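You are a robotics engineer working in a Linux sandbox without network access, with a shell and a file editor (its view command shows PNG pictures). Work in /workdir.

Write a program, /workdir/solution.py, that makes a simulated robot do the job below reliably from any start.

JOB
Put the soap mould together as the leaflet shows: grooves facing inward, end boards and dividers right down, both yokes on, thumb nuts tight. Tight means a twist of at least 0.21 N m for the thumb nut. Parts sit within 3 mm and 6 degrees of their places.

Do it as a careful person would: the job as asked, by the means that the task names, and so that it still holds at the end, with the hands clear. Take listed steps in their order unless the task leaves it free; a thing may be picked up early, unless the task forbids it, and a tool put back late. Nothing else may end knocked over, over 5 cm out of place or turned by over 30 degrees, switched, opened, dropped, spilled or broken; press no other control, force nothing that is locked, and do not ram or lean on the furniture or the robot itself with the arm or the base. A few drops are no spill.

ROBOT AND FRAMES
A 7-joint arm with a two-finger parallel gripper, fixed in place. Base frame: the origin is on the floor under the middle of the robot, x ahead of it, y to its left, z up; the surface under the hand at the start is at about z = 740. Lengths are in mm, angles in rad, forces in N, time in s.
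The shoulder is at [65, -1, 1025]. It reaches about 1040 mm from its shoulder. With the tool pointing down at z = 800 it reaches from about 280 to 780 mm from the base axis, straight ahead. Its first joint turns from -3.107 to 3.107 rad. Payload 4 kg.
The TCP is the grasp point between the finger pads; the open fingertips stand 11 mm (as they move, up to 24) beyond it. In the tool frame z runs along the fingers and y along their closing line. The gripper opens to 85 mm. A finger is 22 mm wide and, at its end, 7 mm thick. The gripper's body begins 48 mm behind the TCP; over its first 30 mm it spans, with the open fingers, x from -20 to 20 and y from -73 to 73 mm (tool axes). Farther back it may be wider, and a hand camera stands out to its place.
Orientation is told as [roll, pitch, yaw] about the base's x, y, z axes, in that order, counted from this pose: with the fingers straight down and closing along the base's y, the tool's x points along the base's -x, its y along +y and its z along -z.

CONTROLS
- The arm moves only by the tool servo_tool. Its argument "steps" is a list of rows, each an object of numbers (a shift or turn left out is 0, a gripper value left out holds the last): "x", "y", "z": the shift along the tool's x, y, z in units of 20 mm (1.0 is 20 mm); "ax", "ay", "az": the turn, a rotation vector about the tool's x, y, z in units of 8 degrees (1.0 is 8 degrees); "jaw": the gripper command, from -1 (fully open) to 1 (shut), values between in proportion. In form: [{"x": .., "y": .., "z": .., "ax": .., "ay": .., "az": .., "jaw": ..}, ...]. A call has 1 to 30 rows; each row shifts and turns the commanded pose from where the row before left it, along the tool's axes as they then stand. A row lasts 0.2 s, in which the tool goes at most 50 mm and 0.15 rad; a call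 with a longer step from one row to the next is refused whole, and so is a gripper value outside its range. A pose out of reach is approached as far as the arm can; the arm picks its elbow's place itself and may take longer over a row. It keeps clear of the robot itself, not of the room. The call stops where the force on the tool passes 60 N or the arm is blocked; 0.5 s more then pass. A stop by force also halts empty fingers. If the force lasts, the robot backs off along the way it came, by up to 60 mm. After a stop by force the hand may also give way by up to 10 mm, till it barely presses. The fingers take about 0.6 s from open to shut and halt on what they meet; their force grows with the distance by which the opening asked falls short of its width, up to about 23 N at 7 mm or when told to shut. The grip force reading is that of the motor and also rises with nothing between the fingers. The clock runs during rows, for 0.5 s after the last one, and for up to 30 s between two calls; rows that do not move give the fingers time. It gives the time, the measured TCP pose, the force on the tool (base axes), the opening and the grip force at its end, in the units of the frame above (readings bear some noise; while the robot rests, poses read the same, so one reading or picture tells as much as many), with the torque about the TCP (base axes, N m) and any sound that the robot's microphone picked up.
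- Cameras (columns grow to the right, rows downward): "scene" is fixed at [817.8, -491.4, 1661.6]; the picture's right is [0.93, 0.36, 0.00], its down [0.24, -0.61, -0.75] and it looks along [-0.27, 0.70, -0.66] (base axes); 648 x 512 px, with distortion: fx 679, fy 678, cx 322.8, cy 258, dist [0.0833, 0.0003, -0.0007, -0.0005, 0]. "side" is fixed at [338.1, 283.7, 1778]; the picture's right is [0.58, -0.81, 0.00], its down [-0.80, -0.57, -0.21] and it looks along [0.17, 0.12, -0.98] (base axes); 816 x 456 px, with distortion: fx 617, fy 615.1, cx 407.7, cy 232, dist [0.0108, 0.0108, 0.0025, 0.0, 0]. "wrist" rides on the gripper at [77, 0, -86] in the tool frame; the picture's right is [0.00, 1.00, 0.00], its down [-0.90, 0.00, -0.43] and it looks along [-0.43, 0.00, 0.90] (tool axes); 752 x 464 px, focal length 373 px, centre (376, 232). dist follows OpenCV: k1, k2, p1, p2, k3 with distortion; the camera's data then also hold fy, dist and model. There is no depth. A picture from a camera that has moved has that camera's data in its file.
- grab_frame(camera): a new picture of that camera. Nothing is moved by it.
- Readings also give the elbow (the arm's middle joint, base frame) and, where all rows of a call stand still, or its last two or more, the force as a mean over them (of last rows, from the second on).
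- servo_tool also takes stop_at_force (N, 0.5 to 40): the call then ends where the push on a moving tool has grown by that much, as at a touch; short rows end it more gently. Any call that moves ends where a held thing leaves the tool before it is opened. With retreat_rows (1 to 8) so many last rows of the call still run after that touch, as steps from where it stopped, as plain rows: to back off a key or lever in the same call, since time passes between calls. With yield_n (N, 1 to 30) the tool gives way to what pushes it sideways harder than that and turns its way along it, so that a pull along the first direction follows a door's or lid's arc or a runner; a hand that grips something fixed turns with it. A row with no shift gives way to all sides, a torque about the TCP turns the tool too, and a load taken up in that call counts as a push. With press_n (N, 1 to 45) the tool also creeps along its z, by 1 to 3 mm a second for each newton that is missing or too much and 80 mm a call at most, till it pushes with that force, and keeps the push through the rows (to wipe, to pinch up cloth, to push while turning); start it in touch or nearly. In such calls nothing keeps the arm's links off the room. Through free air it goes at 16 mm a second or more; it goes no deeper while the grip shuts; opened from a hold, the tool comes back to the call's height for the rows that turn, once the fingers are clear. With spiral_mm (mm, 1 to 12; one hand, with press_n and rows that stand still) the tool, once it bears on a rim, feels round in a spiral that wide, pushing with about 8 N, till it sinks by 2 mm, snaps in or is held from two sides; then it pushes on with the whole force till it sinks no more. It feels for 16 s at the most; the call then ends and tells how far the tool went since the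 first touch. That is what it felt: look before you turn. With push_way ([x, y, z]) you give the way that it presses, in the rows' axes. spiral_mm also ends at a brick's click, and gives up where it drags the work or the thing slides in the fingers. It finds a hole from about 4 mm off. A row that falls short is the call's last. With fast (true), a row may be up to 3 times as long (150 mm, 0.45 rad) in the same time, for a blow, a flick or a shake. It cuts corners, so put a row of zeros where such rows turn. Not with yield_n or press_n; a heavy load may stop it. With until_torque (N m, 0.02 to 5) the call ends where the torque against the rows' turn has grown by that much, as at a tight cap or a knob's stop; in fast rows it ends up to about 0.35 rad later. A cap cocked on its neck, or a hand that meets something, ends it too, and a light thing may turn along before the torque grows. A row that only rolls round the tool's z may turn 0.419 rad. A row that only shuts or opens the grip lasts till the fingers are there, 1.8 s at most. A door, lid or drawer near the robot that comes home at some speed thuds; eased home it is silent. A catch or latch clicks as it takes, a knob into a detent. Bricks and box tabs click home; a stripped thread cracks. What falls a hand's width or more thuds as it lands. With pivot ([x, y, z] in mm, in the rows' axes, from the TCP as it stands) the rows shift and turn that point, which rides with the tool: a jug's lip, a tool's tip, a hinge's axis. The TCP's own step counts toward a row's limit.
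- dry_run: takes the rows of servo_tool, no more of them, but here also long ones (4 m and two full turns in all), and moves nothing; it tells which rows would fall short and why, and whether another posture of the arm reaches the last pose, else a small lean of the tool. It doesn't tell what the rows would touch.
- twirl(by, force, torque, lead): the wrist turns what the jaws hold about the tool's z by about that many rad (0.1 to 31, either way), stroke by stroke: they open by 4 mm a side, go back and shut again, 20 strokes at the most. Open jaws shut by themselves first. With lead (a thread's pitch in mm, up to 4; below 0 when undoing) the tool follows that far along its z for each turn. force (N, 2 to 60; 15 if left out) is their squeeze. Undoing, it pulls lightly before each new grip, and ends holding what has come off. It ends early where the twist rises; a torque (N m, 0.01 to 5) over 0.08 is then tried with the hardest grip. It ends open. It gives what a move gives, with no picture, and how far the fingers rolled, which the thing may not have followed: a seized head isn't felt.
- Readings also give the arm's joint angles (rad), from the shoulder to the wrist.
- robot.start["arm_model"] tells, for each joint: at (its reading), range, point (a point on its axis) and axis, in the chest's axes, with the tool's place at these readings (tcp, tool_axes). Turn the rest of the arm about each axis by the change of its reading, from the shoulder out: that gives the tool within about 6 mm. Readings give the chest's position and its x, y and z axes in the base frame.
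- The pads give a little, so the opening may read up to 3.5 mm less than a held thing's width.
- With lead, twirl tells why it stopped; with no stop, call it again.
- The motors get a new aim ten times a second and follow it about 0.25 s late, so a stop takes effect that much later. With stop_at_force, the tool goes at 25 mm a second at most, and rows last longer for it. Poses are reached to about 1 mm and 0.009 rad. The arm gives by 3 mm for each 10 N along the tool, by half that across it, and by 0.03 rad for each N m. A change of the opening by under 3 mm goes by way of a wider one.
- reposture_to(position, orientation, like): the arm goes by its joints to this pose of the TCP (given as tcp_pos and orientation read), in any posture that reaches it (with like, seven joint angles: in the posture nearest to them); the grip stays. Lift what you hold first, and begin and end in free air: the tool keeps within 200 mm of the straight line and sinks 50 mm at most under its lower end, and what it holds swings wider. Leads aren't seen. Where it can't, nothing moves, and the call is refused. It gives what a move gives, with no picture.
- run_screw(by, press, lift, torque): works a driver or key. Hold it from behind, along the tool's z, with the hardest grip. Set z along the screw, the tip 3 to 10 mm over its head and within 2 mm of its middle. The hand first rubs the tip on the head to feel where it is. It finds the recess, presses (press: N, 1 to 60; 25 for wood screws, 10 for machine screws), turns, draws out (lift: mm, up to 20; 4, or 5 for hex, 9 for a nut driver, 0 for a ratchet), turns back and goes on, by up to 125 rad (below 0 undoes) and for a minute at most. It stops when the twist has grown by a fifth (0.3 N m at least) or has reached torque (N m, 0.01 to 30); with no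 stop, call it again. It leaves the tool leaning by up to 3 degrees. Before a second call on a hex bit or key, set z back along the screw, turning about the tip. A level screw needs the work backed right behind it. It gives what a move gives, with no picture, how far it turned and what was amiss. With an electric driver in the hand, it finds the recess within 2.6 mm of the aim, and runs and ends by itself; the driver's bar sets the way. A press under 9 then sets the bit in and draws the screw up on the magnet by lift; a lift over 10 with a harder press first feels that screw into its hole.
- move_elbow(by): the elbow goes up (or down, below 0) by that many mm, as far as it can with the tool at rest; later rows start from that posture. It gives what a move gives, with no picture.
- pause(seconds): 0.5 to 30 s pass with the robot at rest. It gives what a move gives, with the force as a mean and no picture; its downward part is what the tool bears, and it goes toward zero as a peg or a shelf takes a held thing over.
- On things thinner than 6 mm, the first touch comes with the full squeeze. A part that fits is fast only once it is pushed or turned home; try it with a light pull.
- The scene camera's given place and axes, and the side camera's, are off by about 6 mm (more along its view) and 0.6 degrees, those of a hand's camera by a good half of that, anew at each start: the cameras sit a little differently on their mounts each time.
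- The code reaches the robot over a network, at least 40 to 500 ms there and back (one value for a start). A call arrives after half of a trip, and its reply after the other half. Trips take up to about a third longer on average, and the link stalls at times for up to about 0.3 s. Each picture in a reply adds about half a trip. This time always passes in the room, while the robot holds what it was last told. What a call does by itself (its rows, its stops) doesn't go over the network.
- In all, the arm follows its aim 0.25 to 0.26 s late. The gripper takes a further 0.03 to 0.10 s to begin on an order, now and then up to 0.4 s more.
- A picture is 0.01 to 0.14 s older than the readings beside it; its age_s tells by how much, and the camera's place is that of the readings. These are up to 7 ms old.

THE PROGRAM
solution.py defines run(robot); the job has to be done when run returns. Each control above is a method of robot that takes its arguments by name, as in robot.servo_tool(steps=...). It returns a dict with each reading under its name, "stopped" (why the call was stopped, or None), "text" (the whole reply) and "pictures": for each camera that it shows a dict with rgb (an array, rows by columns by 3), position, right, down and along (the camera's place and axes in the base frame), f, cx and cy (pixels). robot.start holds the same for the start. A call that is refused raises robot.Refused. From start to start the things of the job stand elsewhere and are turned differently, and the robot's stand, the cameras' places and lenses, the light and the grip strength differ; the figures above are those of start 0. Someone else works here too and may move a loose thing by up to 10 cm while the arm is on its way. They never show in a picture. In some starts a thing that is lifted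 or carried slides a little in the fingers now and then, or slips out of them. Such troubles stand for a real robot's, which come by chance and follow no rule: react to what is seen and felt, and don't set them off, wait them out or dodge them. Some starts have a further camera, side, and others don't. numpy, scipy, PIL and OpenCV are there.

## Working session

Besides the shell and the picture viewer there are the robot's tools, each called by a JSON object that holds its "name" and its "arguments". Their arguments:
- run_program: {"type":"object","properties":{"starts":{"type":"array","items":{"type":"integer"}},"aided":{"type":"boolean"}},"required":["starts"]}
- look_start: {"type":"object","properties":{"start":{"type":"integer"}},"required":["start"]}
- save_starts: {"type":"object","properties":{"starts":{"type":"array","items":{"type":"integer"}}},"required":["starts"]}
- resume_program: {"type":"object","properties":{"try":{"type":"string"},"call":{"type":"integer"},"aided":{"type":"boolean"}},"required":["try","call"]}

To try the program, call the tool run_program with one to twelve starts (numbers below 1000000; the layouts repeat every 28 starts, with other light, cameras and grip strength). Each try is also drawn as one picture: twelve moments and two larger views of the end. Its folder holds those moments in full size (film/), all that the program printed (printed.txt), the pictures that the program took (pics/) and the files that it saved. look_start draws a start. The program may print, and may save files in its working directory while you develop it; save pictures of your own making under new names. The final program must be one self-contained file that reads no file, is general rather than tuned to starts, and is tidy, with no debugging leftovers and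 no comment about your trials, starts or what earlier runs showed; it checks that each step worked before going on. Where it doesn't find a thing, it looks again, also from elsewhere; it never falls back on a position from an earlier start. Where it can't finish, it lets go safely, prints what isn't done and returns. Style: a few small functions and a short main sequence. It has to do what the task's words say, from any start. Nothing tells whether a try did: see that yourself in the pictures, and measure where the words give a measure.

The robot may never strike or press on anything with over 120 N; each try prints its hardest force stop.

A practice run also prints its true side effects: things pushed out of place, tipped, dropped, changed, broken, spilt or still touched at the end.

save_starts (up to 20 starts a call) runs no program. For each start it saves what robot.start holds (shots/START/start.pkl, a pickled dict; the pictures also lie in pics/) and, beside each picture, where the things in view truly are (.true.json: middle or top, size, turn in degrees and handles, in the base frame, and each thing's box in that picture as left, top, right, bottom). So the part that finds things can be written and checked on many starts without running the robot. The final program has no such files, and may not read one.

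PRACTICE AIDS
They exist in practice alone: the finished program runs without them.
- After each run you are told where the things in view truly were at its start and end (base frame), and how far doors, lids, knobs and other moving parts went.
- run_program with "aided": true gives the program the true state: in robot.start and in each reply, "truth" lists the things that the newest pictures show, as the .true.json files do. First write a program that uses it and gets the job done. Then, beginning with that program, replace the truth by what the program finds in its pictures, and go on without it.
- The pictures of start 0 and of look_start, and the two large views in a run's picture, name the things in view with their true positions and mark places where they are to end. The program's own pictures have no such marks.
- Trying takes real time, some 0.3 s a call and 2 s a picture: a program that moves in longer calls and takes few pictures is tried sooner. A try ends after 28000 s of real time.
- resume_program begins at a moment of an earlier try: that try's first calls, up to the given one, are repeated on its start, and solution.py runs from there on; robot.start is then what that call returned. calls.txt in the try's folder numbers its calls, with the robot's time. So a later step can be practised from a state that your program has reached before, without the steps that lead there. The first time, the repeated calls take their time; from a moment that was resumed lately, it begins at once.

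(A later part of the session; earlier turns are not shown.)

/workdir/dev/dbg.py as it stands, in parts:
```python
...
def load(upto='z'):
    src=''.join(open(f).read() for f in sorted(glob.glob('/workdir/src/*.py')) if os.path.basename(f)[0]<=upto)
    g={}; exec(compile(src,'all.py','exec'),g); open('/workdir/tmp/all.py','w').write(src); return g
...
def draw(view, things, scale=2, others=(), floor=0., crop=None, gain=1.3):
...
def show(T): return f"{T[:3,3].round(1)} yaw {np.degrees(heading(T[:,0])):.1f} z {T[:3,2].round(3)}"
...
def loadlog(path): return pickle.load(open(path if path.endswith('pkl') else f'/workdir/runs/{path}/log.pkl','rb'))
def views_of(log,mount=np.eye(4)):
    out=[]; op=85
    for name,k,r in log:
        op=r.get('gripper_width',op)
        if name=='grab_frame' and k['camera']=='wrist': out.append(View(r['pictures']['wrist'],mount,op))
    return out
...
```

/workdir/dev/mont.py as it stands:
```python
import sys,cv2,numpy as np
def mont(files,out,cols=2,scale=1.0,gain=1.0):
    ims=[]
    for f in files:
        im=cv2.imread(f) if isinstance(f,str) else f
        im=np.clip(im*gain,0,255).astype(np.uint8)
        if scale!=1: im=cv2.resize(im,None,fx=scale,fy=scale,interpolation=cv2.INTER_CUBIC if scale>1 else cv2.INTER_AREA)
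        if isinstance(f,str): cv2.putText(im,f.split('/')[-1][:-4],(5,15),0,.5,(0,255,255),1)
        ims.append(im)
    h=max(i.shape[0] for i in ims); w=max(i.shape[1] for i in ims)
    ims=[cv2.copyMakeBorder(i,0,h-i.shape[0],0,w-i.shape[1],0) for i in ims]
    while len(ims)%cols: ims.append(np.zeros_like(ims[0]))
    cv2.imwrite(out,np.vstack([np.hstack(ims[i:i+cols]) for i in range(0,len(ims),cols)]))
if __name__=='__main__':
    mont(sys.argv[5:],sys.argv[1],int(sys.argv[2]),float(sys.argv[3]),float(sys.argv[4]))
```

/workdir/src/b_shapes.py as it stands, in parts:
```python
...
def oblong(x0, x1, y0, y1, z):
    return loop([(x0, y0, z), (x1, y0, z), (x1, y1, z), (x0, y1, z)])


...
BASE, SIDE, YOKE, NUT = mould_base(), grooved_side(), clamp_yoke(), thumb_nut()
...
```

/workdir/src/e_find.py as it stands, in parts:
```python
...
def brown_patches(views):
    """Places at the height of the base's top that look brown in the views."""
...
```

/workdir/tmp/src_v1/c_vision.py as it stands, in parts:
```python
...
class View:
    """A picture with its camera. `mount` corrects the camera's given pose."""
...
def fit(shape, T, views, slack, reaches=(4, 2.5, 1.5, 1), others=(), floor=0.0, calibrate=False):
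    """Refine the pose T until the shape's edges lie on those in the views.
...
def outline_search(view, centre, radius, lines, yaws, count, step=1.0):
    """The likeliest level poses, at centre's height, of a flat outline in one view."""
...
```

{"name": "run_program", "arguments": {"starts": [0,7,8,9,11,21,23,24,25,17], "aided": true}}

```text
start 0: the program ran to its end; ended at 119 s after 56 calls; force stops 0; side effects: none; picture: runs/010_start0/film.png
truly, at the start (base frame, mm): grooved side middle [289.0, 640.0, 771.0], turned -42.0 degrees; end board middle [654.0, 263.0, 771.0], turned -46.0 degrees; divider middle [723.0, 191.0, 771.0], turned -46.0 degrees; clamp yoke middle [155.0, 570.0, 755.0], turned -142.0 degrees; grooved side middle [326.0, 681.0, 771.0], turned 138.0 degrees; end board middle [693.0, 301.0, 771.0], turned -46.0 degrees; divider middle [763.0, 229.0, 771.0], turned -46.0 degrees; clamp yoke middle [252.0, 465.0, 748.0], turned 130.0 degrees; thumb nut middle [538.0, 220.0, 750.0], turned 90.0 degrees; thumb nut middle [699.0, 127.0, 759.0], turned 111.0 degrees; sides board middle [289.0, 640.0, 746.0], turned -42.0 degrees; mould base middle [499.0, 411.0, 791.0], turned -45.0 degrees
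truly, at the end (base frame, mm): grooved side middle [289.0, 640.0, 771.0], turned -42.0 degrees; end board middle [654.0, 263.0, 771.0], turned -46.0 degrees; divider middle [723.0, 191.0, 771.0], turned -46.0 degrees; clamp yoke middle [155.0, 570.0, 755.0], turned -142.0 degrees; grooved side middle [326.0, 681.0, 771.0], turned 138.0 degrees; end board middle [693.0, 301.0, 771.0], turned -46.0 degrees; divider middle [763.0, 229.0, 771.0], turned -46.0 degrees; clamp yoke middle [252.0, 465.0, 748.0], turned 130.0 degrees; thumb nut middle [538.0, 220.0, 750.0], turned 90.0 degrees; thumb nut middle [699.0, 127.0, 759.0], turned 111.0 degrees; sides board middle [289.0, 640.0, 746.0], turned -42.0 degrees; mould base middle [499.0, 411.0, 791.0], turned -45.0 degrees
truly, parts that move: shipping carton right bottom flap turns from 90 (shut) to 0 (open) degrees: -0 at the start, -0 to -0 on the way, -0 at the end; shipping carton back bottom flap turns from 90 (shut) to 0 (open) degrees: 0 at the start, 0 to 0 on the way, 0 at the end
Traceback (most recent call last):
  File "solution.py", line 719, in run
    try: body(rec)
         ~~~~^^^^^
  File "solution.py", line 728, in run
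    arm=Arm(robot); mould=find_base(arm); built=[(BASE,mould)]; note('base',show(mould))
                          ~~~~~~~~~^^^^^
  File "solution.py", line 545, in find_base
    raise Trouble("the mould base was not found")
<run_path>.Trouble: the mould base was not found

start 7: the program ran to its end; ended at 407 s after 225 calls; force stops 0; side effects: none; picture: runs/010_start7/film.png
truly, at the start (base frame, mm): grooved side middle [627.0, -229.0, 771.0], turned -137.0 degrees; end board middle [269.0, -590.0, 771.0], turned -135.0 degrees; divider middle [199.0, -661.0, 771.0], turned -135.0 degrees; clamp yoke middle [548.0, -87.0, 748.0], turned 23.0 degrees; grooved side middle [664.0, -269.0, 771.0], turned 43.0 degrees; end board middle [308.0, -629.0, 771.0], turned -135.0 degrees; divider middle [238.0, -700.0, 771.0], turned -135.0 degrees; clamp yoke middle [481.0, -293.0, 751.0], turned 128.0 degrees; thumb nut middle [191.0, -553.0, 759.0], turned 46.0 degrees; thumb nut middle [148.0, -642.0, 759.0], turned 137.0 degrees; dividers board middle [234.0, -626.0, 746.0], turned -135.0 degrees; mould base middle [411.0, -428.0, 791.0], turned -135.0 degrees
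truly, at the end (base frame, mm): grooved side middle [436.0, -454.0, 790.0], turned 45.0 degrees; end board middle [456.0, -382.0, 797.0], turned -45.0 degrees; divider middle [395.0, -443.0, 797.0], turned -45.0 degrees; clamp yoke middle [548.0, -87.0, 748.0], turned 23.0 degrees; grooved side middle [385.0, -402.0, 790.0], turned -135.0 degrees; end board middle [365.0, -473.0, 797.0], turned -45.0 degrees; divider middle [426.0, -412.0, 797.0], turned -45.0 degrees; clamp yoke middle [481.0, -293.0, 751.0], turned 128.0 degrees; thumb nut middle [189.0, -551.0, 759.0], turned 45.0 degrees; thumb nut middle [147.0, -640.0, 759.0], turned 137.0 degrees; dividers board middle [231.0, -623.0, 746.0], turned -136.0 degrees; mould base middle [411.0, -428.0, 791.0], turned -135.0 degrees

start 8: the program ran to its end; ended at 409 s after 227 calls; force stops 0; side effects: none; picture: runs/010_start8/film.png
truly, at the start (base frame, mm): grooved side middle [661.0, -203.0, 771.0], turned -137.0 degrees; end board middle [302.0, -550.0, 771.0], turned -136.0 degrees; divider middle [230.0, -619.0, 771.0], turned -136.0 degrees; clamp yoke middle [588.0, -64.0, 748.0], turned 30.0 degrees; grooved side middle [699.0, -243.0, 771.0], turned 43.0 degrees; end board middle [340.0, -589.0, 771.0], turned -136.0 degrees; divider middle [268.0, -659.0, 771.0], turned -136.0 degrees; clamp yoke middle [495.0, -161.0, 748.0], turned 42.0 degrees; thumb nut middle [253.0, -447.0, 754.0], turned -145.0 degrees; thumb nut middle [115.0, -537.0, 747.0], turned 46.0 degrees; sides board middle [661.0, -203.0, 746.0], turned -137.0 degrees; mould base middle [446.0, -392.0, 791.0], turned -135.0 degrees
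truly, at the end (base frame, mm): grooved side middle [472.0, -418.0, 790.0], turned 45.0 degrees; end board middle [491.0, -347.0, 797.0], turned -45.0 degrees; divider middle [432.0, -407.0, 797.0], turned -45.0 degrees; clamp yoke middle [588.0, -64.0, 748.0], turned 30.0 degrees; grooved side middle [421.0, -367.0, 790.0], turned -135.0 degrees; end board middle [402.0, -438.0, 797.0], turned -45.0 degrees; divider middle [462.0, -378.0, 797.0], turned -45.0 degrees; clamp yoke middle [495.0, -161.0, 748.0], turned 42.0 degrees; thumb nut middle [254.0, -446.0, 753.0], turned -143.0 degrees; thumb nut middle [115.0, -537.0, 747.0], turned 46.0 degrees; dividers board middle [266.0, -584.0, 746.0], turned -137.0 degrees; mould base middle [446.0, -392.0, 791.0], turned -135.0 degrees

start 9: the program ran to its end; ended at 399 s after 223 calls; force stops 0; side effects: none; picture: runs/010_start9/film.png
truly, at the start (base frame, mm): grooved side middle [560.0, -302.0, 771.0], turned -133.0 degrees; end board middle [201.0, -647.0, 771.0], turned -138.0 degrees; divider middle [126.0, -713.0, 771.0], turned -138.0 degrees; clamp yoke middle [572.0, -138.0, 752.0], turned 161.0 degrees; grooved side middle [600.0, -340.0, 771.0], turned 47.0 degrees; end board middle [237.0, -688.0, 771.0], turned -138.0 degrees; divider middle [163.0, -754.0, 771.0], turned -138.0 degrees; clamp yoke middle [488.0, -306.0, 760.0], turned -113.0 degrees; thumb nut middle [190.0, -600.0, 759.0], turned -174.0 degrees; thumb nut middle [52.0, -664.0, 759.0], turned -172.0 degrees; sides board middle [560.0, -302.0, 746.0], turned -133.0 degrees; mould base middle [340.0, -499.0, 791.0], turned -135.0 degrees
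truly, at the end (base frame, mm): grooved side middle [365.0, -524.0, 790.0], turned 45.0 degrees; end board middle [386.0, -453.0, 797.0], turned -45.0 degrees; divider middle [325.0, -515.0, 803.0], turned -111.0 degrees; clamp yoke middle [572.0, -139.0, 752.0], turned 161.0 degrees; grooved side middle [315.0, -474.0, 790.0], turned -135.0 degrees; end board middle [295.0, -544.0, 797.0], turned -45.0 degrees; divider middle [355.0, -483.0, 797.0], turned -45.0 degrees; clamp yoke middle [488.0, -306.0, 760.0], turned -114.0 degrees; thumb nut middle [191.0, -602.0, 759.0], turned -174.0 degrees; thumb nut middle [54.0, -666.0, 759.0], turned -172.0 degrees; dividers board middle [166.0, -683.0, 746.0], turned -138.0 degrees; mould base middle [340.0, -498.0, 791.0], turned -135.0 degrees
not seated end board
not seated divider

start 11: the program ran to its end; ended at 454 s after 224 calls; force stops 0; side effects: none; picture: runs/010_start11/film.png
truly, at the start (base frame, mm): grooved side middle [626.0, -233.0, 771.0], turned -135.0 degrees; end board middle [269.0, -590.0, 771.0], turned -135.0 degrees; divider middle [199.0, -661.0, 771.0], turned -135.0 degrees; clamp yoke middle [633.0, -117.0, 757.0], turned 173.0 degrees; grooved side middle [665.0, -272.0, 771.0], turned 45.0 degrees; end board middle [308.0, -629.0, 771.0], turned -135.0 degrees; divider middle [238.0, -700.0, 771.0], turned -135.0 degrees; clamp yoke middle [437.0, -206.0, 748.0], turned 17.0 degrees; thumb nut middle [185.0, -520.0, 753.0], turned 29.0 degrees; thumb nut middle [162.0, -581.0, 759.0], turned 70.0 degrees; mould base middle [411.0, -428.0, 791.0], turned -135.0 degrees; dividers board middle [234.0, -626.0, 746.0], turned -135.0 degrees
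truly, at the end (base frame, mm): grooved side middle [436.0, -454.0, 790.0], turned 45.0 degrees; end board middle [456.0, -383.0, 797.0], turned -45.0 degrees; divider middle [396.0, -444.0, 797.0], turned -45.0 degrees; clamp yoke middle [633.0, -118.0, 757.0], turned 173.0 degrees; grooved side middle [385.0, -403.0, 790.0], turned -135.0 degrees; end board middle [365.0, -473.0, 797.0], turned -45.0 degrees; divider middle [426.0, -413.0, 797.0], turned -45.0 degrees; clamp yoke middle [437.0, -206.0, 748.0], turned 17.0 degrees; thumb nut middle [180.0, -518.0, 753.0], turned 26.0 degrees; thumb nut middle [159.0, -577.0, 759.0], turned 70.0 degrees; dividers board middle [229.0, -621.0, 746.0], turned -136.0 degrees; mould base middle [411.0, -428.0, 791.0], turned -135.0 degrees; shipping carton back bottom flap middle [47.0, -690.0, 534.0], turned to 0.0 degrees (shut 90.0, open 0.0); shipping carton back wall middle [123.0, -765.0, 534.0], turned to 178.0 degrees (shut 90.0, open 0.0); shipping carton back top flap middle [198.0, -841.0, 534.0], turned to 0.0 degrees (shut 90.0, open 0.0)
truly, parts that move: shipping carton back wall turns from 90 (shut) to 0 (open) degrees: 178 at the start, 178 to 178 on the way, 178 at the end; shipping carton back bottom flap turns from 90 (shut) to 0 (open) degrees: 0 at the start, 0 to 0 on the way, 0 at the end; shipping carton back top flap turns from 90 (shut) to 0 (open) degrees: 0 at the start, 0 to 0 on the way, 0 at the end

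start 21: the program ran to its end; ended at 405 s after 226 calls; force stops 0; side effects: none; picture: runs/010_start21/film.png
truly, at the start (base frame, mm): grooved side middle [670.0, -186.0, 771.0], turned -132.0 degrees; end board middle [305.0, -555.0, 771.0], turned -135.0 degrees; divider middle [234.0, -626.0, 771.0], turned -135.0 degrees; clamp yoke middle [644.0, -93.0, 756.0], turned 179.0 degrees; grooved side middle [711.0, -223.0, 771.0], turned 48.0 degrees; end board middle [344.0, -594.0, 771.0], turned -135.0 degrees; divider middle [273.0, -665.0, 771.0], turned -135.0 degrees; clamp yoke middle [554.0, -157.0, 755.0], turned 93.0 degrees; thumb nut middle [217.0, -484.0, 750.0], turned 100.0 degrees; thumb nut middle [119.0, -548.0, 747.0], turned -58.0 degrees; dividers board middle [269.0, -590.0, 746.0], turned -135.0 degrees
truly, at the end (base frame, mm): grooved side middle [471.0, -419.0, 790.0], turned 45.0 degrees; end board middle [491.0, -347.0, 797.0], turned -45.0 degrees; divider middle [430.0, -408.0, 797.0], turned -45.0 degrees; clamp yoke middle [644.0, -93.0, 756.0], turned 179.0 degrees; grooved side middle [420.0, -367.0, 790.0], turned -135.0 degrees; end board middle [401.0, -438.0, 797.0], turned -45.0 degrees; divider middle [461.0, -377.0, 797.0], turned -45.0 degrees; clamp yoke middle [554.0, -157.0, 755.0], turned 93.0 degrees; thumb nut middle [217.0, -484.0, 750.0], turned 100.0 degrees; thumb nut middle [119.0, -548.0, 747.0], turned -58.0 degrees; dividers board middle [269.0, -590.0, 746.0], turned -135.0 degrees; mould base middle [446.0, -392.0, 791.0], turned -135.0 degrees

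start 23: the program ran to its end; ended at 457 s after 217 calls; force stops 0; side effects: none; picture: runs/010_start23/film.png
truly, at the start (base frame, mm): grooved side middle [591.0, -269.0, 771.0], turned -135.0 degrees; end board middle [234.0, -626.0, 771.0], turned -135.0 degrees; divider middle [163.0, -697.0, 771.0], turned -135.0 degrees; clamp yoke middle [630.0, -139.0, 755.0], turned 18.0 degrees; grooved side middle [630.0, -308.0, 771.0], turned 45.0 degrees; end board middle [273.0, -665.0, 771.0], turned -135.0 degrees; divider middle [202.0, -735.0, 771.0], turned -135.0 degrees; clamp yoke middle [460.0, -228.0, 751.0], turned -138.0 degrees; thumb nut middle [184.0, -475.0, 747.0], turned 45.0 degrees; thumb nut middle [77.0, -658.0, 759.0], turned -12.0 degrees; sides board middle [591.0, -269.0, 746.0], turned -135.0 degrees
truly, at the end (base frame, mm): grooved side middle [401.0, -488.0, 790.0], turned 45.0 degrees; end board middle [420.0, -417.0, 797.0], turned -45.0 degrees; divider middle [360.0, -477.0, 797.0], turned -45.0 degrees; clamp yoke middle [630.0, -139.0, 755.0], turned 18.0 degrees; grooved side middle [350.0, -437.0, 790.0], turned -135.0 degrees; end board middle [330.0, -508.0, 797.0], turned -45.0 degrees; divider middle [391.0, -448.0, 797.0], turned -45.0 degrees; clamp yoke middle [460.0, -228.0, 751.0], turned -138.0 degrees; thumb nut middle [184.0, -475.0, 747.0], turned 45.0 degrees; thumb nut middle [75.0, -657.0, 759.0], turned -12.0 degrees; dividers board middle [196.0, -659.0, 746.0], turned -135.0 degrees; mould base middle [375.0, -463.0, 791.0], turned -135.0 degrees

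start 24: the program ran to its end; ended at 425 s after 219 calls; force stops 0; side effects: none; picture: runs/010_start24/film.png
truly, at the start (base frame, mm): grooved side middle [733.0, -198.0, 771.0], turned -135.0 degrees; end board middle [375.0, -555.0, 771.0], turned -135.0 degrees; divider middle [305.0, -626.0, 771.0], turned -135.0 degrees; clamp yoke middle [721.0, -38.0, 751.0], turned -161.0 degrees; grooved side middle [771.0, -237.0, 771.0], turned 45.0 degrees; end board middle [414.0, -594.0, 771.0], turned -135.0 degrees; divider middle [344.0, -665.0, 771.0], turned -135.0 degrees; clamp yoke middle [584.0, -140.0, 748.0], turned -95.0 degrees; thumb nut middle [347.0, -474.0, 759.0], turned 52.0 degrees; thumb nut middle [191.0, -542.0, 747.0], turned 134.0 degrees; mould base middle [517.0, -392.0, 791.0], turned -135.0 degrees; sides board middle [733.0, -198.0, 746.0], turned -135.0 degrees
truly, at the end (base frame, mm): grooved side middle [491.0, -367.0, 790.0], turned -135.0 degrees; end board middle [472.0, -438.0, 797.0], turned -46.0 degrees; divider middle [531.0, -377.0, 797.0], turned -45.0 degrees; clamp yoke middle [720.0, -36.0, 748.0], turned -160.0 degrees; grooved side middle [542.0, -418.0, 790.0], turned 45.0 degrees; end board middle [562.0, -347.0, 797.0], turned -46.0 degrees; divider middle [501.0, -407.0, 797.0], turned -45.0 degrees; clamp yoke middle [584.0, -140.0, 748.0], turned -95.0 degrees; thumb nut middle [347.0, -475.0, 759.0], turned 52.0 degrees; thumb nut middle [191.0, -542.0, 747.0], turned 134.0 degrees; dividers board middle [340.0, -591.0, 746.0], turned -135.0 degrees; mould base middle [517.0, -392.0, 791.0], turned -135.0 degrees

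start 25: the program ran to its end; ended at 331 s after 172 calls; force stops 0; side effects: mould end0 is still touched; picture: runs/010_start25/film.png
truly, at the start (base frame, mm): grooved side middle [639.0, -228.0, 771.0], turned -129.0 degrees; end board middle [269.0, -584.0, 771.0], turned -137.0 degrees; divider middle [196.0, -652.0, 771.0], turned -137.0 degrees; clamp yoke middle [645.0, -99.0, 756.0], turned -48.0 degrees; grooved side middle [682.0, -262.0, 771.0], turned 51.0 degrees; end board middle [307.0, -624.0, 771.0], turned -137.0 degrees; divider middle [234.0, -692.0, 771.0], turned -137.0 degrees; clamp yoke middle [433.0, -211.0, 748.0], turned -148.0 degrees; thumb nut middle [175.0, -522.0, 753.0], turned 51.0 degrees; thumb nut middle [115.0, -602.0, 759.0], turned -152.0 degrees; mould base middle [411.0, -428.0, 791.0], turned -135.0 degrees; dividers board middle [233.0, -618.0, 746.0], turned -137.0 degrees
truly, at the end (base frame, mm): grooved side middle [436.0, -453.0, 790.0], turned 45.0 degrees; end board middle [461.0, -385.0, 838.0], turned -45.0 degrees; divider middle [196.0, -652.0, 771.0], turned -137.0 degrees; clamp yoke middle [644.0, -99.0, 756.0], turned -48.0 degrees; grooved side middle [385.0, -402.0, 790.0], turned -135.0 degrees; end board middle [307.0, -624.0, 771.0], turned -137.0 degrees; divider middle [234.0, -692.0, 771.0], turned -137.0 degrees; clamp yoke middle [433.0, -211.0, 748.0], turned -148.0 degrees; thumb nut middle [175.0, -522.0, 753.0], turned 51.0 degrees; thumb nut middle [115.0, -602.0, 759.0], turned -152.0 degrees; mould base middle [411.0, -428.0, 791.0], turned -135.0 degrees; sides board middle [639.0, -227.0, 746.0], turned -129.0 degrees; mould leaflet middle [608.0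, -669.0, 873.0], turned -130.0 degrees; dividers board middle [233.0, -618.0, 746.0], turned -137.0 degrees
trouble the grooved side slipped out of the fingers 45 time=96.1 tcp_p=[680.7, -262.7, 906.5] force=[0.4, 0.8, 0.4] wrist=[0.01, 0.0, 0.02] gripp=0.1 grip_=28.5 stopp=None
trouble the end board does not go in 173 time=330.7 tcp_p=[457.2, -381.2, 873.5] force=[-0.7, 0.1, 0.1] wrist=[-0.03, 0.02, -0.04] gripp=8.3 grip_=35.7 stopp=stopped in row 5: the force on the tool changed by as much as was asked; the commanded pose now lies on the row's line, as far along as the tool got

start 17: the program ran to its end; ended at 695 s after 325 calls; force stops 0; side effects: none; picture: runs/010_start17/film.png
truly, at the start (base frame, mm): grooved side middle [666.0, -272.0, 771.0], turned -128.0 degrees; end board middle [305.0, -626.0, 771.0], turned -135.0 degrees; divider middle [234.0, -697.0, 771.0], turned -135.0 degrees; clamp yoke middle [679.0, -139.0, 755.0], turned -176.0 degrees; grooved side middle [710.0, -306.0, 771.0], turned 52.0 degrees; end board middle [344.0, -665.0, 771.0], turned -135.0 degrees; divider middle [273.0, -735.0, 771.0], turned -135.0 degrees; clamp yoke middle [548.0, -292.0, 757.0], turned 22.0 degrees; thumb nut middle [221.0, -571.0, 759.0], turned -150.0 degrees; thumb nut middle [112.0, -622.0, 747.0], turned -155.0 degrees; dividers board middle [269.0, -661.0, 746.0], turned -135.0 degrees; mould base middle [446.0, -463.0, 791.0], turned -135.0 degrees
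truly, at the end (base frame, mm): grooved side middle [667.0, -272.0, 771.0], turned -128.0 degrees; end board middle [314.0, -624.0, 771.0], turned -133.0 degrees; divider middle [430.0, -479.0, 797.0], turned -45.0 degrees; clamp yoke middle [679.0, -139.0, 755.0], turned -176.0 degrees; grooved side middle [710.0, -306.0, 771.0], turned 52.0 degrees; end board middle [354.0, -662.0, 771.0], turned -133.0 degrees; divider middle [459.0, -446.0, 797.0], turned -45.0 degrees; clamp yoke middle [548.0, -292.0, 757.0], turned 22.0 degrees; thumb nut middle [229.0, -573.0, 759.0], turned -148.0 degrees; thumb nut middle [112.0, -622.0, 747.0], turned -155.0 degrees; dividers board middle [280.0, -661.0, 746.0], turned -133.0 degrees; mould base middle [446.0, -463.0, 791.0], turned -135.0 degrees
trouble the fingers missed the grooved side 80 time=174.3 tcp_p=[777.9, -176.1, 859.3] force=[0.6, 0.2, -1.3] wrist=[0.01, 0.02, -0.02] gripp=24.1 grip_=0.0 stopp=None
trouble the fingers missed the grooved side 99 time=215.7 tcp_p=[778.0, -177.2, 859.4] force=[0.9, -0.1, -0.5] wrist=[0.01, 0.05, 0.02] gripp=23.9 grip_=0.0 stopp=None
trouble the fingers missed the grooved side 119 time=258.7 tcp_p=[777.7, -178.2, 858.3] force=[0.3, -0.3, -0.4] wrist=[0.01, -0.05, 0.01] gripp=23.7 grip_=0.1 stopp=None
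trouble the fingers missed the grooved side 139 time=300.5 tcp_p=[775.0, -182.7, 857.2] force=[0.3, -0.1, -0.1] wrist=[0.0, 0.01, 0.02] gripp=24.0 grip_=0.2 stopp=None
trouble the fingers missed the end board 162 time=352.4 tcp_p=[505.1, -593.4, 856.5] force=[-0.1, -0.3, 0.1] wrist=[0.03, 0.0, 0.03] gripp=19.9 grip_=0.1 stopp=None
trouble the fingers missed the end board 186 time=404.0 tcp_p=[499.6, -592.2, 859.4] force=[-0.3, 0.7, -0.3] wrist=[-0.05, 0.02, -0.02] gripp=19.9 grip_=0.1 stopp=None
trouble the fingers missed the end board 205 time=445.8 tcp_p=[448.9, -573.6, 858.4] force=[0.6, 0.2, -0.8] wrist=[-0.02, -0.04, 0.03] gripp=20.1 grip_=0.0 stopp=None
trouble the fingers missed the end board 224 time=487.2 tcp_p=[448.0, -572.7, 857.6] force=[1.3, 0.2, 0.0] wrist=[0.03, 0.0, 0.0] gripp=20.1 grip_=0.0 stopp=None
trouble the fingers met something beside the divider 241 time=524.2 tcp_p=[350.7, -659.9, 857.5] force=[1.4, -0.3, -0.2] wrist=[0.0, 0.0, -0.02] gripp=15.3 grip_=0.0 stopp=None
```

```bash
cd /workdir; for s in 9 25 17; do echo == $s; grep -v gripped runs/010_start$s/notes.txt | cut -c1-120 | head -75; done
```

```text
== 9
base [ 340.  -498.4  770.1] yaw -135.0 z [-0.  0.  1.]
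examined grooved side [ 599.3 -340.2  798.4] yaw 46.7 z [-0.01  0.    1.  ] 0.8085370451385738
  grasp [ 0.   -0.   -3.35] [-0.  0. -1.] [ 1. -0. -0.] 16
  hover [ 599.2 -340.4  798. ] yaw 46.7 z [-0.01  0.    1.  ] 0.8271332696889002
  hold [ 0.51 -0.35  0.43] [-0.01  1.5   0.14] 0.74
  lowered (0, 0) 5 [ 0.54 -0.2  -0.97] [0.6, -0.5, 0.6]
  seated [ 0.83  0.03 -1.03] [-0.27  0.22  0.08] 0.85
examined grooved side [ 559.  -302.6  798. ] yaw -133.2 z [ 0. -0.  1.] 0.8130830460770267
  grasp [-0.    0.   -3.35] [ 0. -0. -1.] [-1.  0. -0.] 45
  hover [ 559.3 -302.9  798.1] yaw -133.2 z [0.   0.01 1.  ] 0.8244641391195875
  hold [-0.68  0.38  0.36] [-0.   -0.81 -0.2 ] 0.72
  lowered (0, 0) 5 [-0.39  0.05 -0.86] [0.5, 0.2, 0.2]
  seated [-0.91 -0.09 -1.1 ] [-0.8  -0.06  0.08] 0.79
examined end board [ 200.1 -646.4  797. ] yaw 41.8 z [-0. -0.  1.] 0.8458272699652437
  grasp [-0.    0.    9.63] [ 0. -0. -1.] [-1.  0. -0.] 78
  hover [ 200.1 -646.4  797.3] yaw 41.7 z [-0.   -0.01  1.  ] 0.850467735731798
  hold [0.71 0.08 0.34] [-0.27  0.4  -0.06] 0.75
  lowered (0, 0) 5 [-0.12 -0.18 -1.14] [-0.1, 0.1, 0.6]
  seated [-0.72 -0.06 -1.07] [-4.54  0.9   0.09] 0.74
examined end board [ 236.6 -687.5  797.2] yaw -138.1 z [-0.01  0.    1.  ] 0.8032016361305071
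  grasp [-1.66  0.    9.55] [ 0.1 -0.  -1. ] [ 1.  -0.   0.1] 110
  hover [ 237.2 -687.3  797.2] yaw -138.0 z [-0.01  0.01  1.  ] 0.8550353916393779
  hold [-0.19 -0.43  0.22] [-0.37 -0.24 -0.31] 0.73
  lowered (0, 0) 5 [ 0.6   0.25 -1.73] [-0.2, 0.4, 0.3]
  seated [ 0.97 -0.   -0.21] [-9.6  -0.33  0.09] 0.82
examined divider [ 162.9 -754.6  798.5] yaw 41.8 z [-0.03  0.03  1.  ] 0.7936932848191425
  grasp [ 4.89 -0.   -2.19] [-0.3   0.   -0.96] [-0.96  0.    0.3 ] 142
  hover [ 162.5 -754.8  798.3] yaw 41.8 z [-0.03  0.04  1.  ] 0.805427575951287
  hold [-2.43  0.68 -4.08] [ 0.  -3.1  0.2] 0.65
  lowered (0, 0) 5 [ 0.21 -0.11 -3.57] [1.7, -1.9, 1.2]
  seated [-0.77 -0.47 -0.64] [-1.71  0.61  0.14] 0.81
examined divider [ 127.9 -716.7  798.4] yaw 42.4 z [ 0.02 -0.01  1.  ] 0.7916389928169358
  grasp [ 3.29 -0.   -1.78] [-0.2   0.   -0.98] [-0.98  0.    0.2 ] 174
  hover [ 128.3 -716.3  798. ] yaw 42.2 z [ 0.02 -0.01  1.  ] 0.871835148165813
  hold [-0.6   0.16 -5.19] [-0.09  5.21  0.35] 0.69
  lowered (0, 0) 5 [-0.46 -0.26 37.79] [-1.0, -0.5, -0.5]
  lowered (0, 0) 9 [-1.4  -0.32  8.3 ] [-0.7, 0.7, -0.4]
  lowered (0, 1.2) 5 [-0.97  0.93  8.59] [-0.7, -1.1, -0.6]
  lowered (0, 1.2) 9 [-0.54  1.21  0.89] [1.9, -0.5, 6.6]
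  seated [-0.42  0.8  10.7 ] [-2.12  0.11  1.09] 0.6
survey 204
== 25
base [ 411.2 -427.6  771.4] yaw -134.7 z [-0. -0.  1.]
examined grooved side [ 682.4 -261.9  799.6] yaw 51.3 z [-0.  0.  1.] 0.8209735974593251
  grasp [ 0.   -0.   -3.35] [-0.  0. -1.] [ 1. -0. -0.] 36
  hover [ 682.1 -262.3  799.3] yaw 51.2 z [-0.  0.  1.] 0.8258775523868805
TROUBLE the grooved side slipped out of the fingers
examined grooved side [ 682.4 -261.5  799.6] yaw 51.3 z [-0.  0.  1.] 0.827777399234106
  grasp [ 0.   -0.   -3.35] [-0.  0. -1.] [ 1. -0. -0.] 52
  hover [ 682.4 -261.8  799.2] yaw 51.2 z [-0.    0.01  1.  ] 0.8212662086866207
  hold [-0.79  0.18  0.33] [-0.06  1.15  0.09] 0.76
  lowered (0, 0) 5 [-0.24 -0.68 -0.61] [1.5, -1.4, 1.0]
  seated [ 0.21 -0.51 -1.21] [0.01 0.12 0.03] 0.86
examined grooved side [ 639.6 -227.3  799.2] yaw -128.7 z [ 0. -0.  1.] 0.8413503062350488
  grasp [-0.    0.   -3.35] [ 0. -0. -1.] [-1.  0. -0.] 82
  hover [ 639.6 -227.5  799.2] yaw -128.7 z [0. 0. 1.] 0.8175506507293604
  hold [0.79 0.15 0.42] [-0.05 -1.67  0.39] 0.73
  lowered (0, 0) 5 [-0.1  -0.1   3.03] [0.1, 1.1, -0.7]
  lowered (0, 0) 9 [-0.18 -0.19  3.03] [-0.1, -0.1, 0.5]
  lowered (0, 1.2) 5 [-0.49  1.14 -0.85] [0.9, -0.5, 2.8]
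  seated [-0.64  0.05 -0.57] [-0.82 -0.71 -0.21] 0.8
examined end board [ 269.3 -583.   799. ] yaw -136.4 z [-0.01 -0.    1.  ] 0.8326993910644562
  grasp [ 0.   -0.    9.63] [-0.  0. -1.] [ 1. -0. -0.] 118
  hover [ 269.9 -582.9  798.6] yaw -136.6 z [-0.01 -0.01  1.  ] 0.8661247921226874
  hold [-0.79 -0.27 -7.14] [-0.05  3.28  0.55] 0.67
  lowered (0, 0) 5 [ 2.04  0.27 41.56] [0.0, 0.1, 0.9]
  lowered (0, 0) 9 [ 1.28 -0.25 40.65] [0.5, 0.4, 0.6]
  lowered (0, 1.2) 5 [-1.08  1.11 40.86] [-0.4, -0.3, 0.7]
  lowered (0, 1.2) 9 [ 0.12  1.28 40.86] [-0.9, 0.8, 0.9]
  lowered (0, -1.2) 5 [ 1.69 -1.14 40.05] [-0.1, -0.4, 0.8]
  lowered (0, -1.2) 9 [ 1.5  -0.6  39.16] [0.1, 0.8, -0.4]
  lowered (1.5, 0) 5 [ 1.62 -0.63 38.35] [-0.3, -0.4, 1.0]
  lowered (1.5, 0) 9 [ 2.28 -0.34 37.84] [-0.4, 0.9, 0.7]
  lowered (-1.5, 0) 5 [-0.95  0.62 37.35] [-0.4, -0.2, -0.1]
  lowered (-1.5, 0) 9 [-0.49  0.32 37.05] [0.1, 0.6, 0.3]
  lowered (1.5, 1.5) 5 [ 1.79  1.39 37.66] [0.0, -0.2, 0.7]
  lowered (1.5, 1.5) 9 [ 2.    1.43 37.15] [0.0, -0.1, 0.6]
  lowered (-1.5, -1.5) 5 [-0.77 -1.15 35.95] [0.1, 0.3, 0.2]
  lowered (-1.5, -1.5) 9 [-1.19 -0.64 34.66] [-0.2, -0.2, 0.2]
  lowered (1.5, -1.5) 5 [ 0.93 -1.92 34.76] [-0.7, -1.1, 1.4]
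  lowered (1.5, -1.5) 9 [ 2.41 -1.27 33.55] [-0.1, 0.2, -1.0]
  lowered (-1.5, 1.5) 5 [-1.56  1.57 33.76] [-0.4, 0.3, 0.3]
  lowered (-1.5, 1.5) 9 [-1.04  1.01 33.56] [-0.7, 0.1, 0.1]
TROUBLE the end board does not go in
== 17
base [ 445.4 -462.8  771. ] yaw -135.2 z [0. 0. 1.]
examined grooved side [ 708.4 -306.3  799.8] yaw 51.3 z [-0.03  0.03  1.  ] 0.806350933342631
  grasp [-1.66  0.   -3.44] [ 0.1 -0.  -1. ] [ 1.  -0.   0.1] 69
  hover [ 708.2 -306.4  799.7] yaw 51.3 z [-0.02  0.02  1.  ] 0.7418380278513185
TROUBLE the fingers missed the grooved side
examined grooved side [ 708.7 -305.9  800.5] yaw 51.3 z [-0.03  0.02  1.  ] 0.8263184579555914
  grasp [-1.66  0.   -3.44] [ 0.1 -0.  -1. ] [ 1.  -0.   0.1] 88
  hover [ 708.1 -306.   800.2] yaw 51.4 z [-0.02  0.02  1.  ] 0.752984317980021
TROUBLE the fingers missed the grooved side
examined grooved side [ 708.7 -305.9  800.5] yaw 51.3 z [-0.03  0.02  1.  ] 0.8176558329794286
  grasp [-1.66  0.   -3.44] [ 0.1 -0.  -1. ] [ 1.  -0.   0.1] 108
  hover [ 708.5 -306.1  800.2] yaw 51.4 z [-0.01  0.01  1.  ] 0.7601344666037955
TROUBLE the fingers missed the grooved side
examined grooved side [ 708.5 -306.3  799.9] yaw 51.3 z [-0.02  0.02  1.  ] 0.8161792617826585
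  grasp [-3.31  0.   -3.68] [ 0.2  -0.   -0.98] [ 0.98 -0.    0.2 ] 127
  hover [ 708.2 -306.5  799.9] yaw 51.2 z [-0.01  0.02  1.  ] 0.7671249239152049
TROUBLE the fingers missed the grooved side
examined end board [ 341.8 -664.6  799. ] yaw -134.8 z [-0.  0.  1.] 0.8113036958096397
  grasp [-3.3  0.   9.3] [ 0.2  -0.   -0.98] [ 0.98 -0.    0.2 ] 149
  hover [ 341.3 -664.9  799. ] yaw -134.6 z [-0.  0.  1.] 0.6937804391226228
TROUBLE the fingers missed the end board
examined end board [ 342.2 -664.7  799.1] yaw 45.5 z [-0.02  0.01  1.  ] 0.8026649419836621
  grasp [ 3.3 -0.   9.3] [-0.2   0.   -0.98] [-0.98  0.    0.2 ] 173
  hover [ 340.9 -664.9  799.1] yaw 45.9 z [-0.02  0.01  1.  ] 0.6520141993389635
TROUBLE the fingers missed the end board
examined end board [ 303.2 -625.6  799.3] yaw -134.9 z [-0.01  0.01  1.  ] 0.8753232594320997
  grasp [ 0.   -0.    9.63] [-0.  0. -1.] [ 1. -0. -0.] 194
  hover [ 303.8 -625.5  799.2] yaw -135.1 z [-0.01  0.01  1.  ] 0.7510968238221716
TROUBLE the fingers missed the end board
examined end board [ 303.  -625.3  799. ] yaw -134.8 z [-0.01  0.01  1.  ] 0.8588161059784737
  grasp [ 0.   -0.    9.63] [-0.  0. -1.] [ 1. -0. -0.] 213
  hover [ 303.4 -625.3  798.9] yaw -135.1 z [-0.01  0.01  1.  ] 0.7455420060001898
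TROUBLE the fingers missed the end board
examined divider [ 232.8 -696.2  799.5] yaw 45.4 z [0.01 0.01 1.  ] 0.7827456209810849
  grasp [ 3.29 -0.   -1.78] [-0.2   0.   -0.98] [-0.98  0.    0.2 ] 232
  hover [ 233.1 -696.2  799.3] yaw 46.0 z [0.01 0.01 1.  ] 0.6657478791287873
TROUBLE the fingers met something beside the divider
examined divider [ 288.1 -736.5  800.2] yaw -133.0 z [-0.   -0.01  1.  ] 0.8522130124636014
  grasp [-11.87   0.    -6.47] [ 0.72 -0.   -0.7 ] [ 0.7  -0.    0.72] 249
  hover [ 288.3 -736.3  800. ] yaw -133.1 z [-0.   -0.01  1.  ] 0.8874227217818161
  hold [-1.03 -0.08 -2.35] [ -0.04 -11.34   0.22] 0.67
  lowered (0, 0) 5 [0.18 0.51 0.58] [-0.7, 0.1, 0.1]
  seated [-2.25 -0.15 -0.37] [ 0.61 -0.62  0.77] 0.87
examined divider [ 247.3 -698.9  800.5] yaw -133.0 z [ 0.02 -0.01  1.  ] 0.7441119924835389
  grasp [-3.29  0.   -1.78] [ 0.2  -0.   -0.98] [ 0.98 -0.    0.2 ] 282
  hover [ 247.2 -699.1  800.4] yaw -133.0 z [ 0.02 -0.01  1.  ] 0.8721260361378512
  hold [-0.9  -0.23 -6.26] [-0.05 -0.35 -0.18] 0.66
  lowered (0, 0) 5 [-0.08 -0.64 -0.34] [-0.7, -0.9, -0.1]
  seated [ 0.54 -1.06 -0.16] [ 0.1  -0.4  -0.12] 0.83
survey 306
```

```bash
cd /workdir/dev; python3 - <<'EOF'
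from dbg import *
log=loadlog('010_start0'); V=views_of(log)
for i,(n,k,r) in enumerate(log[:16]): print(i,n,r.get('tcp_pos'),r.get('orientation'),r.get('stopped'))
P=brown_patches([View(p) for p in log[0][2]['pictures'].values()]); print(P)
c=outline_search(V[0],P[0],180,oblong(-125,125,-65,65,0),np.radians(np.arange(0,180,1.5)),3,2.)
for T in c: print(show(T),fit(BASE,T,V[:1],[10,10,5,.01,.01,.05],(6,4,2,1))[1])
T,sc=fit(BASE,c[0],V[:4],[10,10,1,1e-4,1e-4,.05],(12,8,5,3,2,1,1),calibrate=True); print(show(T),sc)
ims=[draw(v,[(BASE,T)],1) for v in V[:2]]
log=loadlog('010_start17'); m,B=pickle.load(open('/workdir/runs/010_start17/cal.pkl','rb')); V=views_of(log,m)
ims+=[draw(v,[(BASE,B)],1) for v in V[4:6]]
mont(ims,'/workdir/tmp/m.png',2,1)
EOF
```

```text
0 start [187.0, 457.8, 989.2] [0.0, 0.0, 0.0] None
1 servo_tool [456.9, 402.0, 994.4] [0.0, 0.298, -2.349] None
2 grab_frame None None None
3 servo_tool [514.6, 388.4, 909.3] [0.002, -0.004, 2.358] None
4 move_elbow [514.5, 388.6, 909.4] [0.0, -0.004, 2.358] None
5 grab_frame None None None
6 servo_tool [514.8, 393.8, 909.1] [0.0, 0.0, -2.358] None
7 grab_frame None None None
8 servo_tool [508.6, 394.5, 908.6] [-0.001, 0.0, -0.783] None
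9 grab_frame None None None
10 servo_tool [289.0, 668.4, 994.9] [-0.002, 0.297, -1.901] None
11 grab_frame None None None
12 servo_tool [378.7, -0.1, 1090.4] [-0.005, 0.599, 3.136] None
13 grab_frame None None None
14 grab_frame None None None
15 servo_tool [484.9, 368.9, 993.5] [-0.002, 0.298, -2.428] None
[array([480., 425., 770.]), array([300., 700., 770.])]
[512. 391. 770.] yaw 135.0 z [0. 0. 1.] 0.6418901103093133
[492. 411. 770.] yaw 135.0 z [0. 0. 1.] 0.8889671337421763
[498. 377. 770.] yaw 135.0 z [0. 0. 1.] 0.44353575092273
[513.4 395.6 769.9] yaw 135.3 z [ 0. -0.  1.] 0.61232641902454
```

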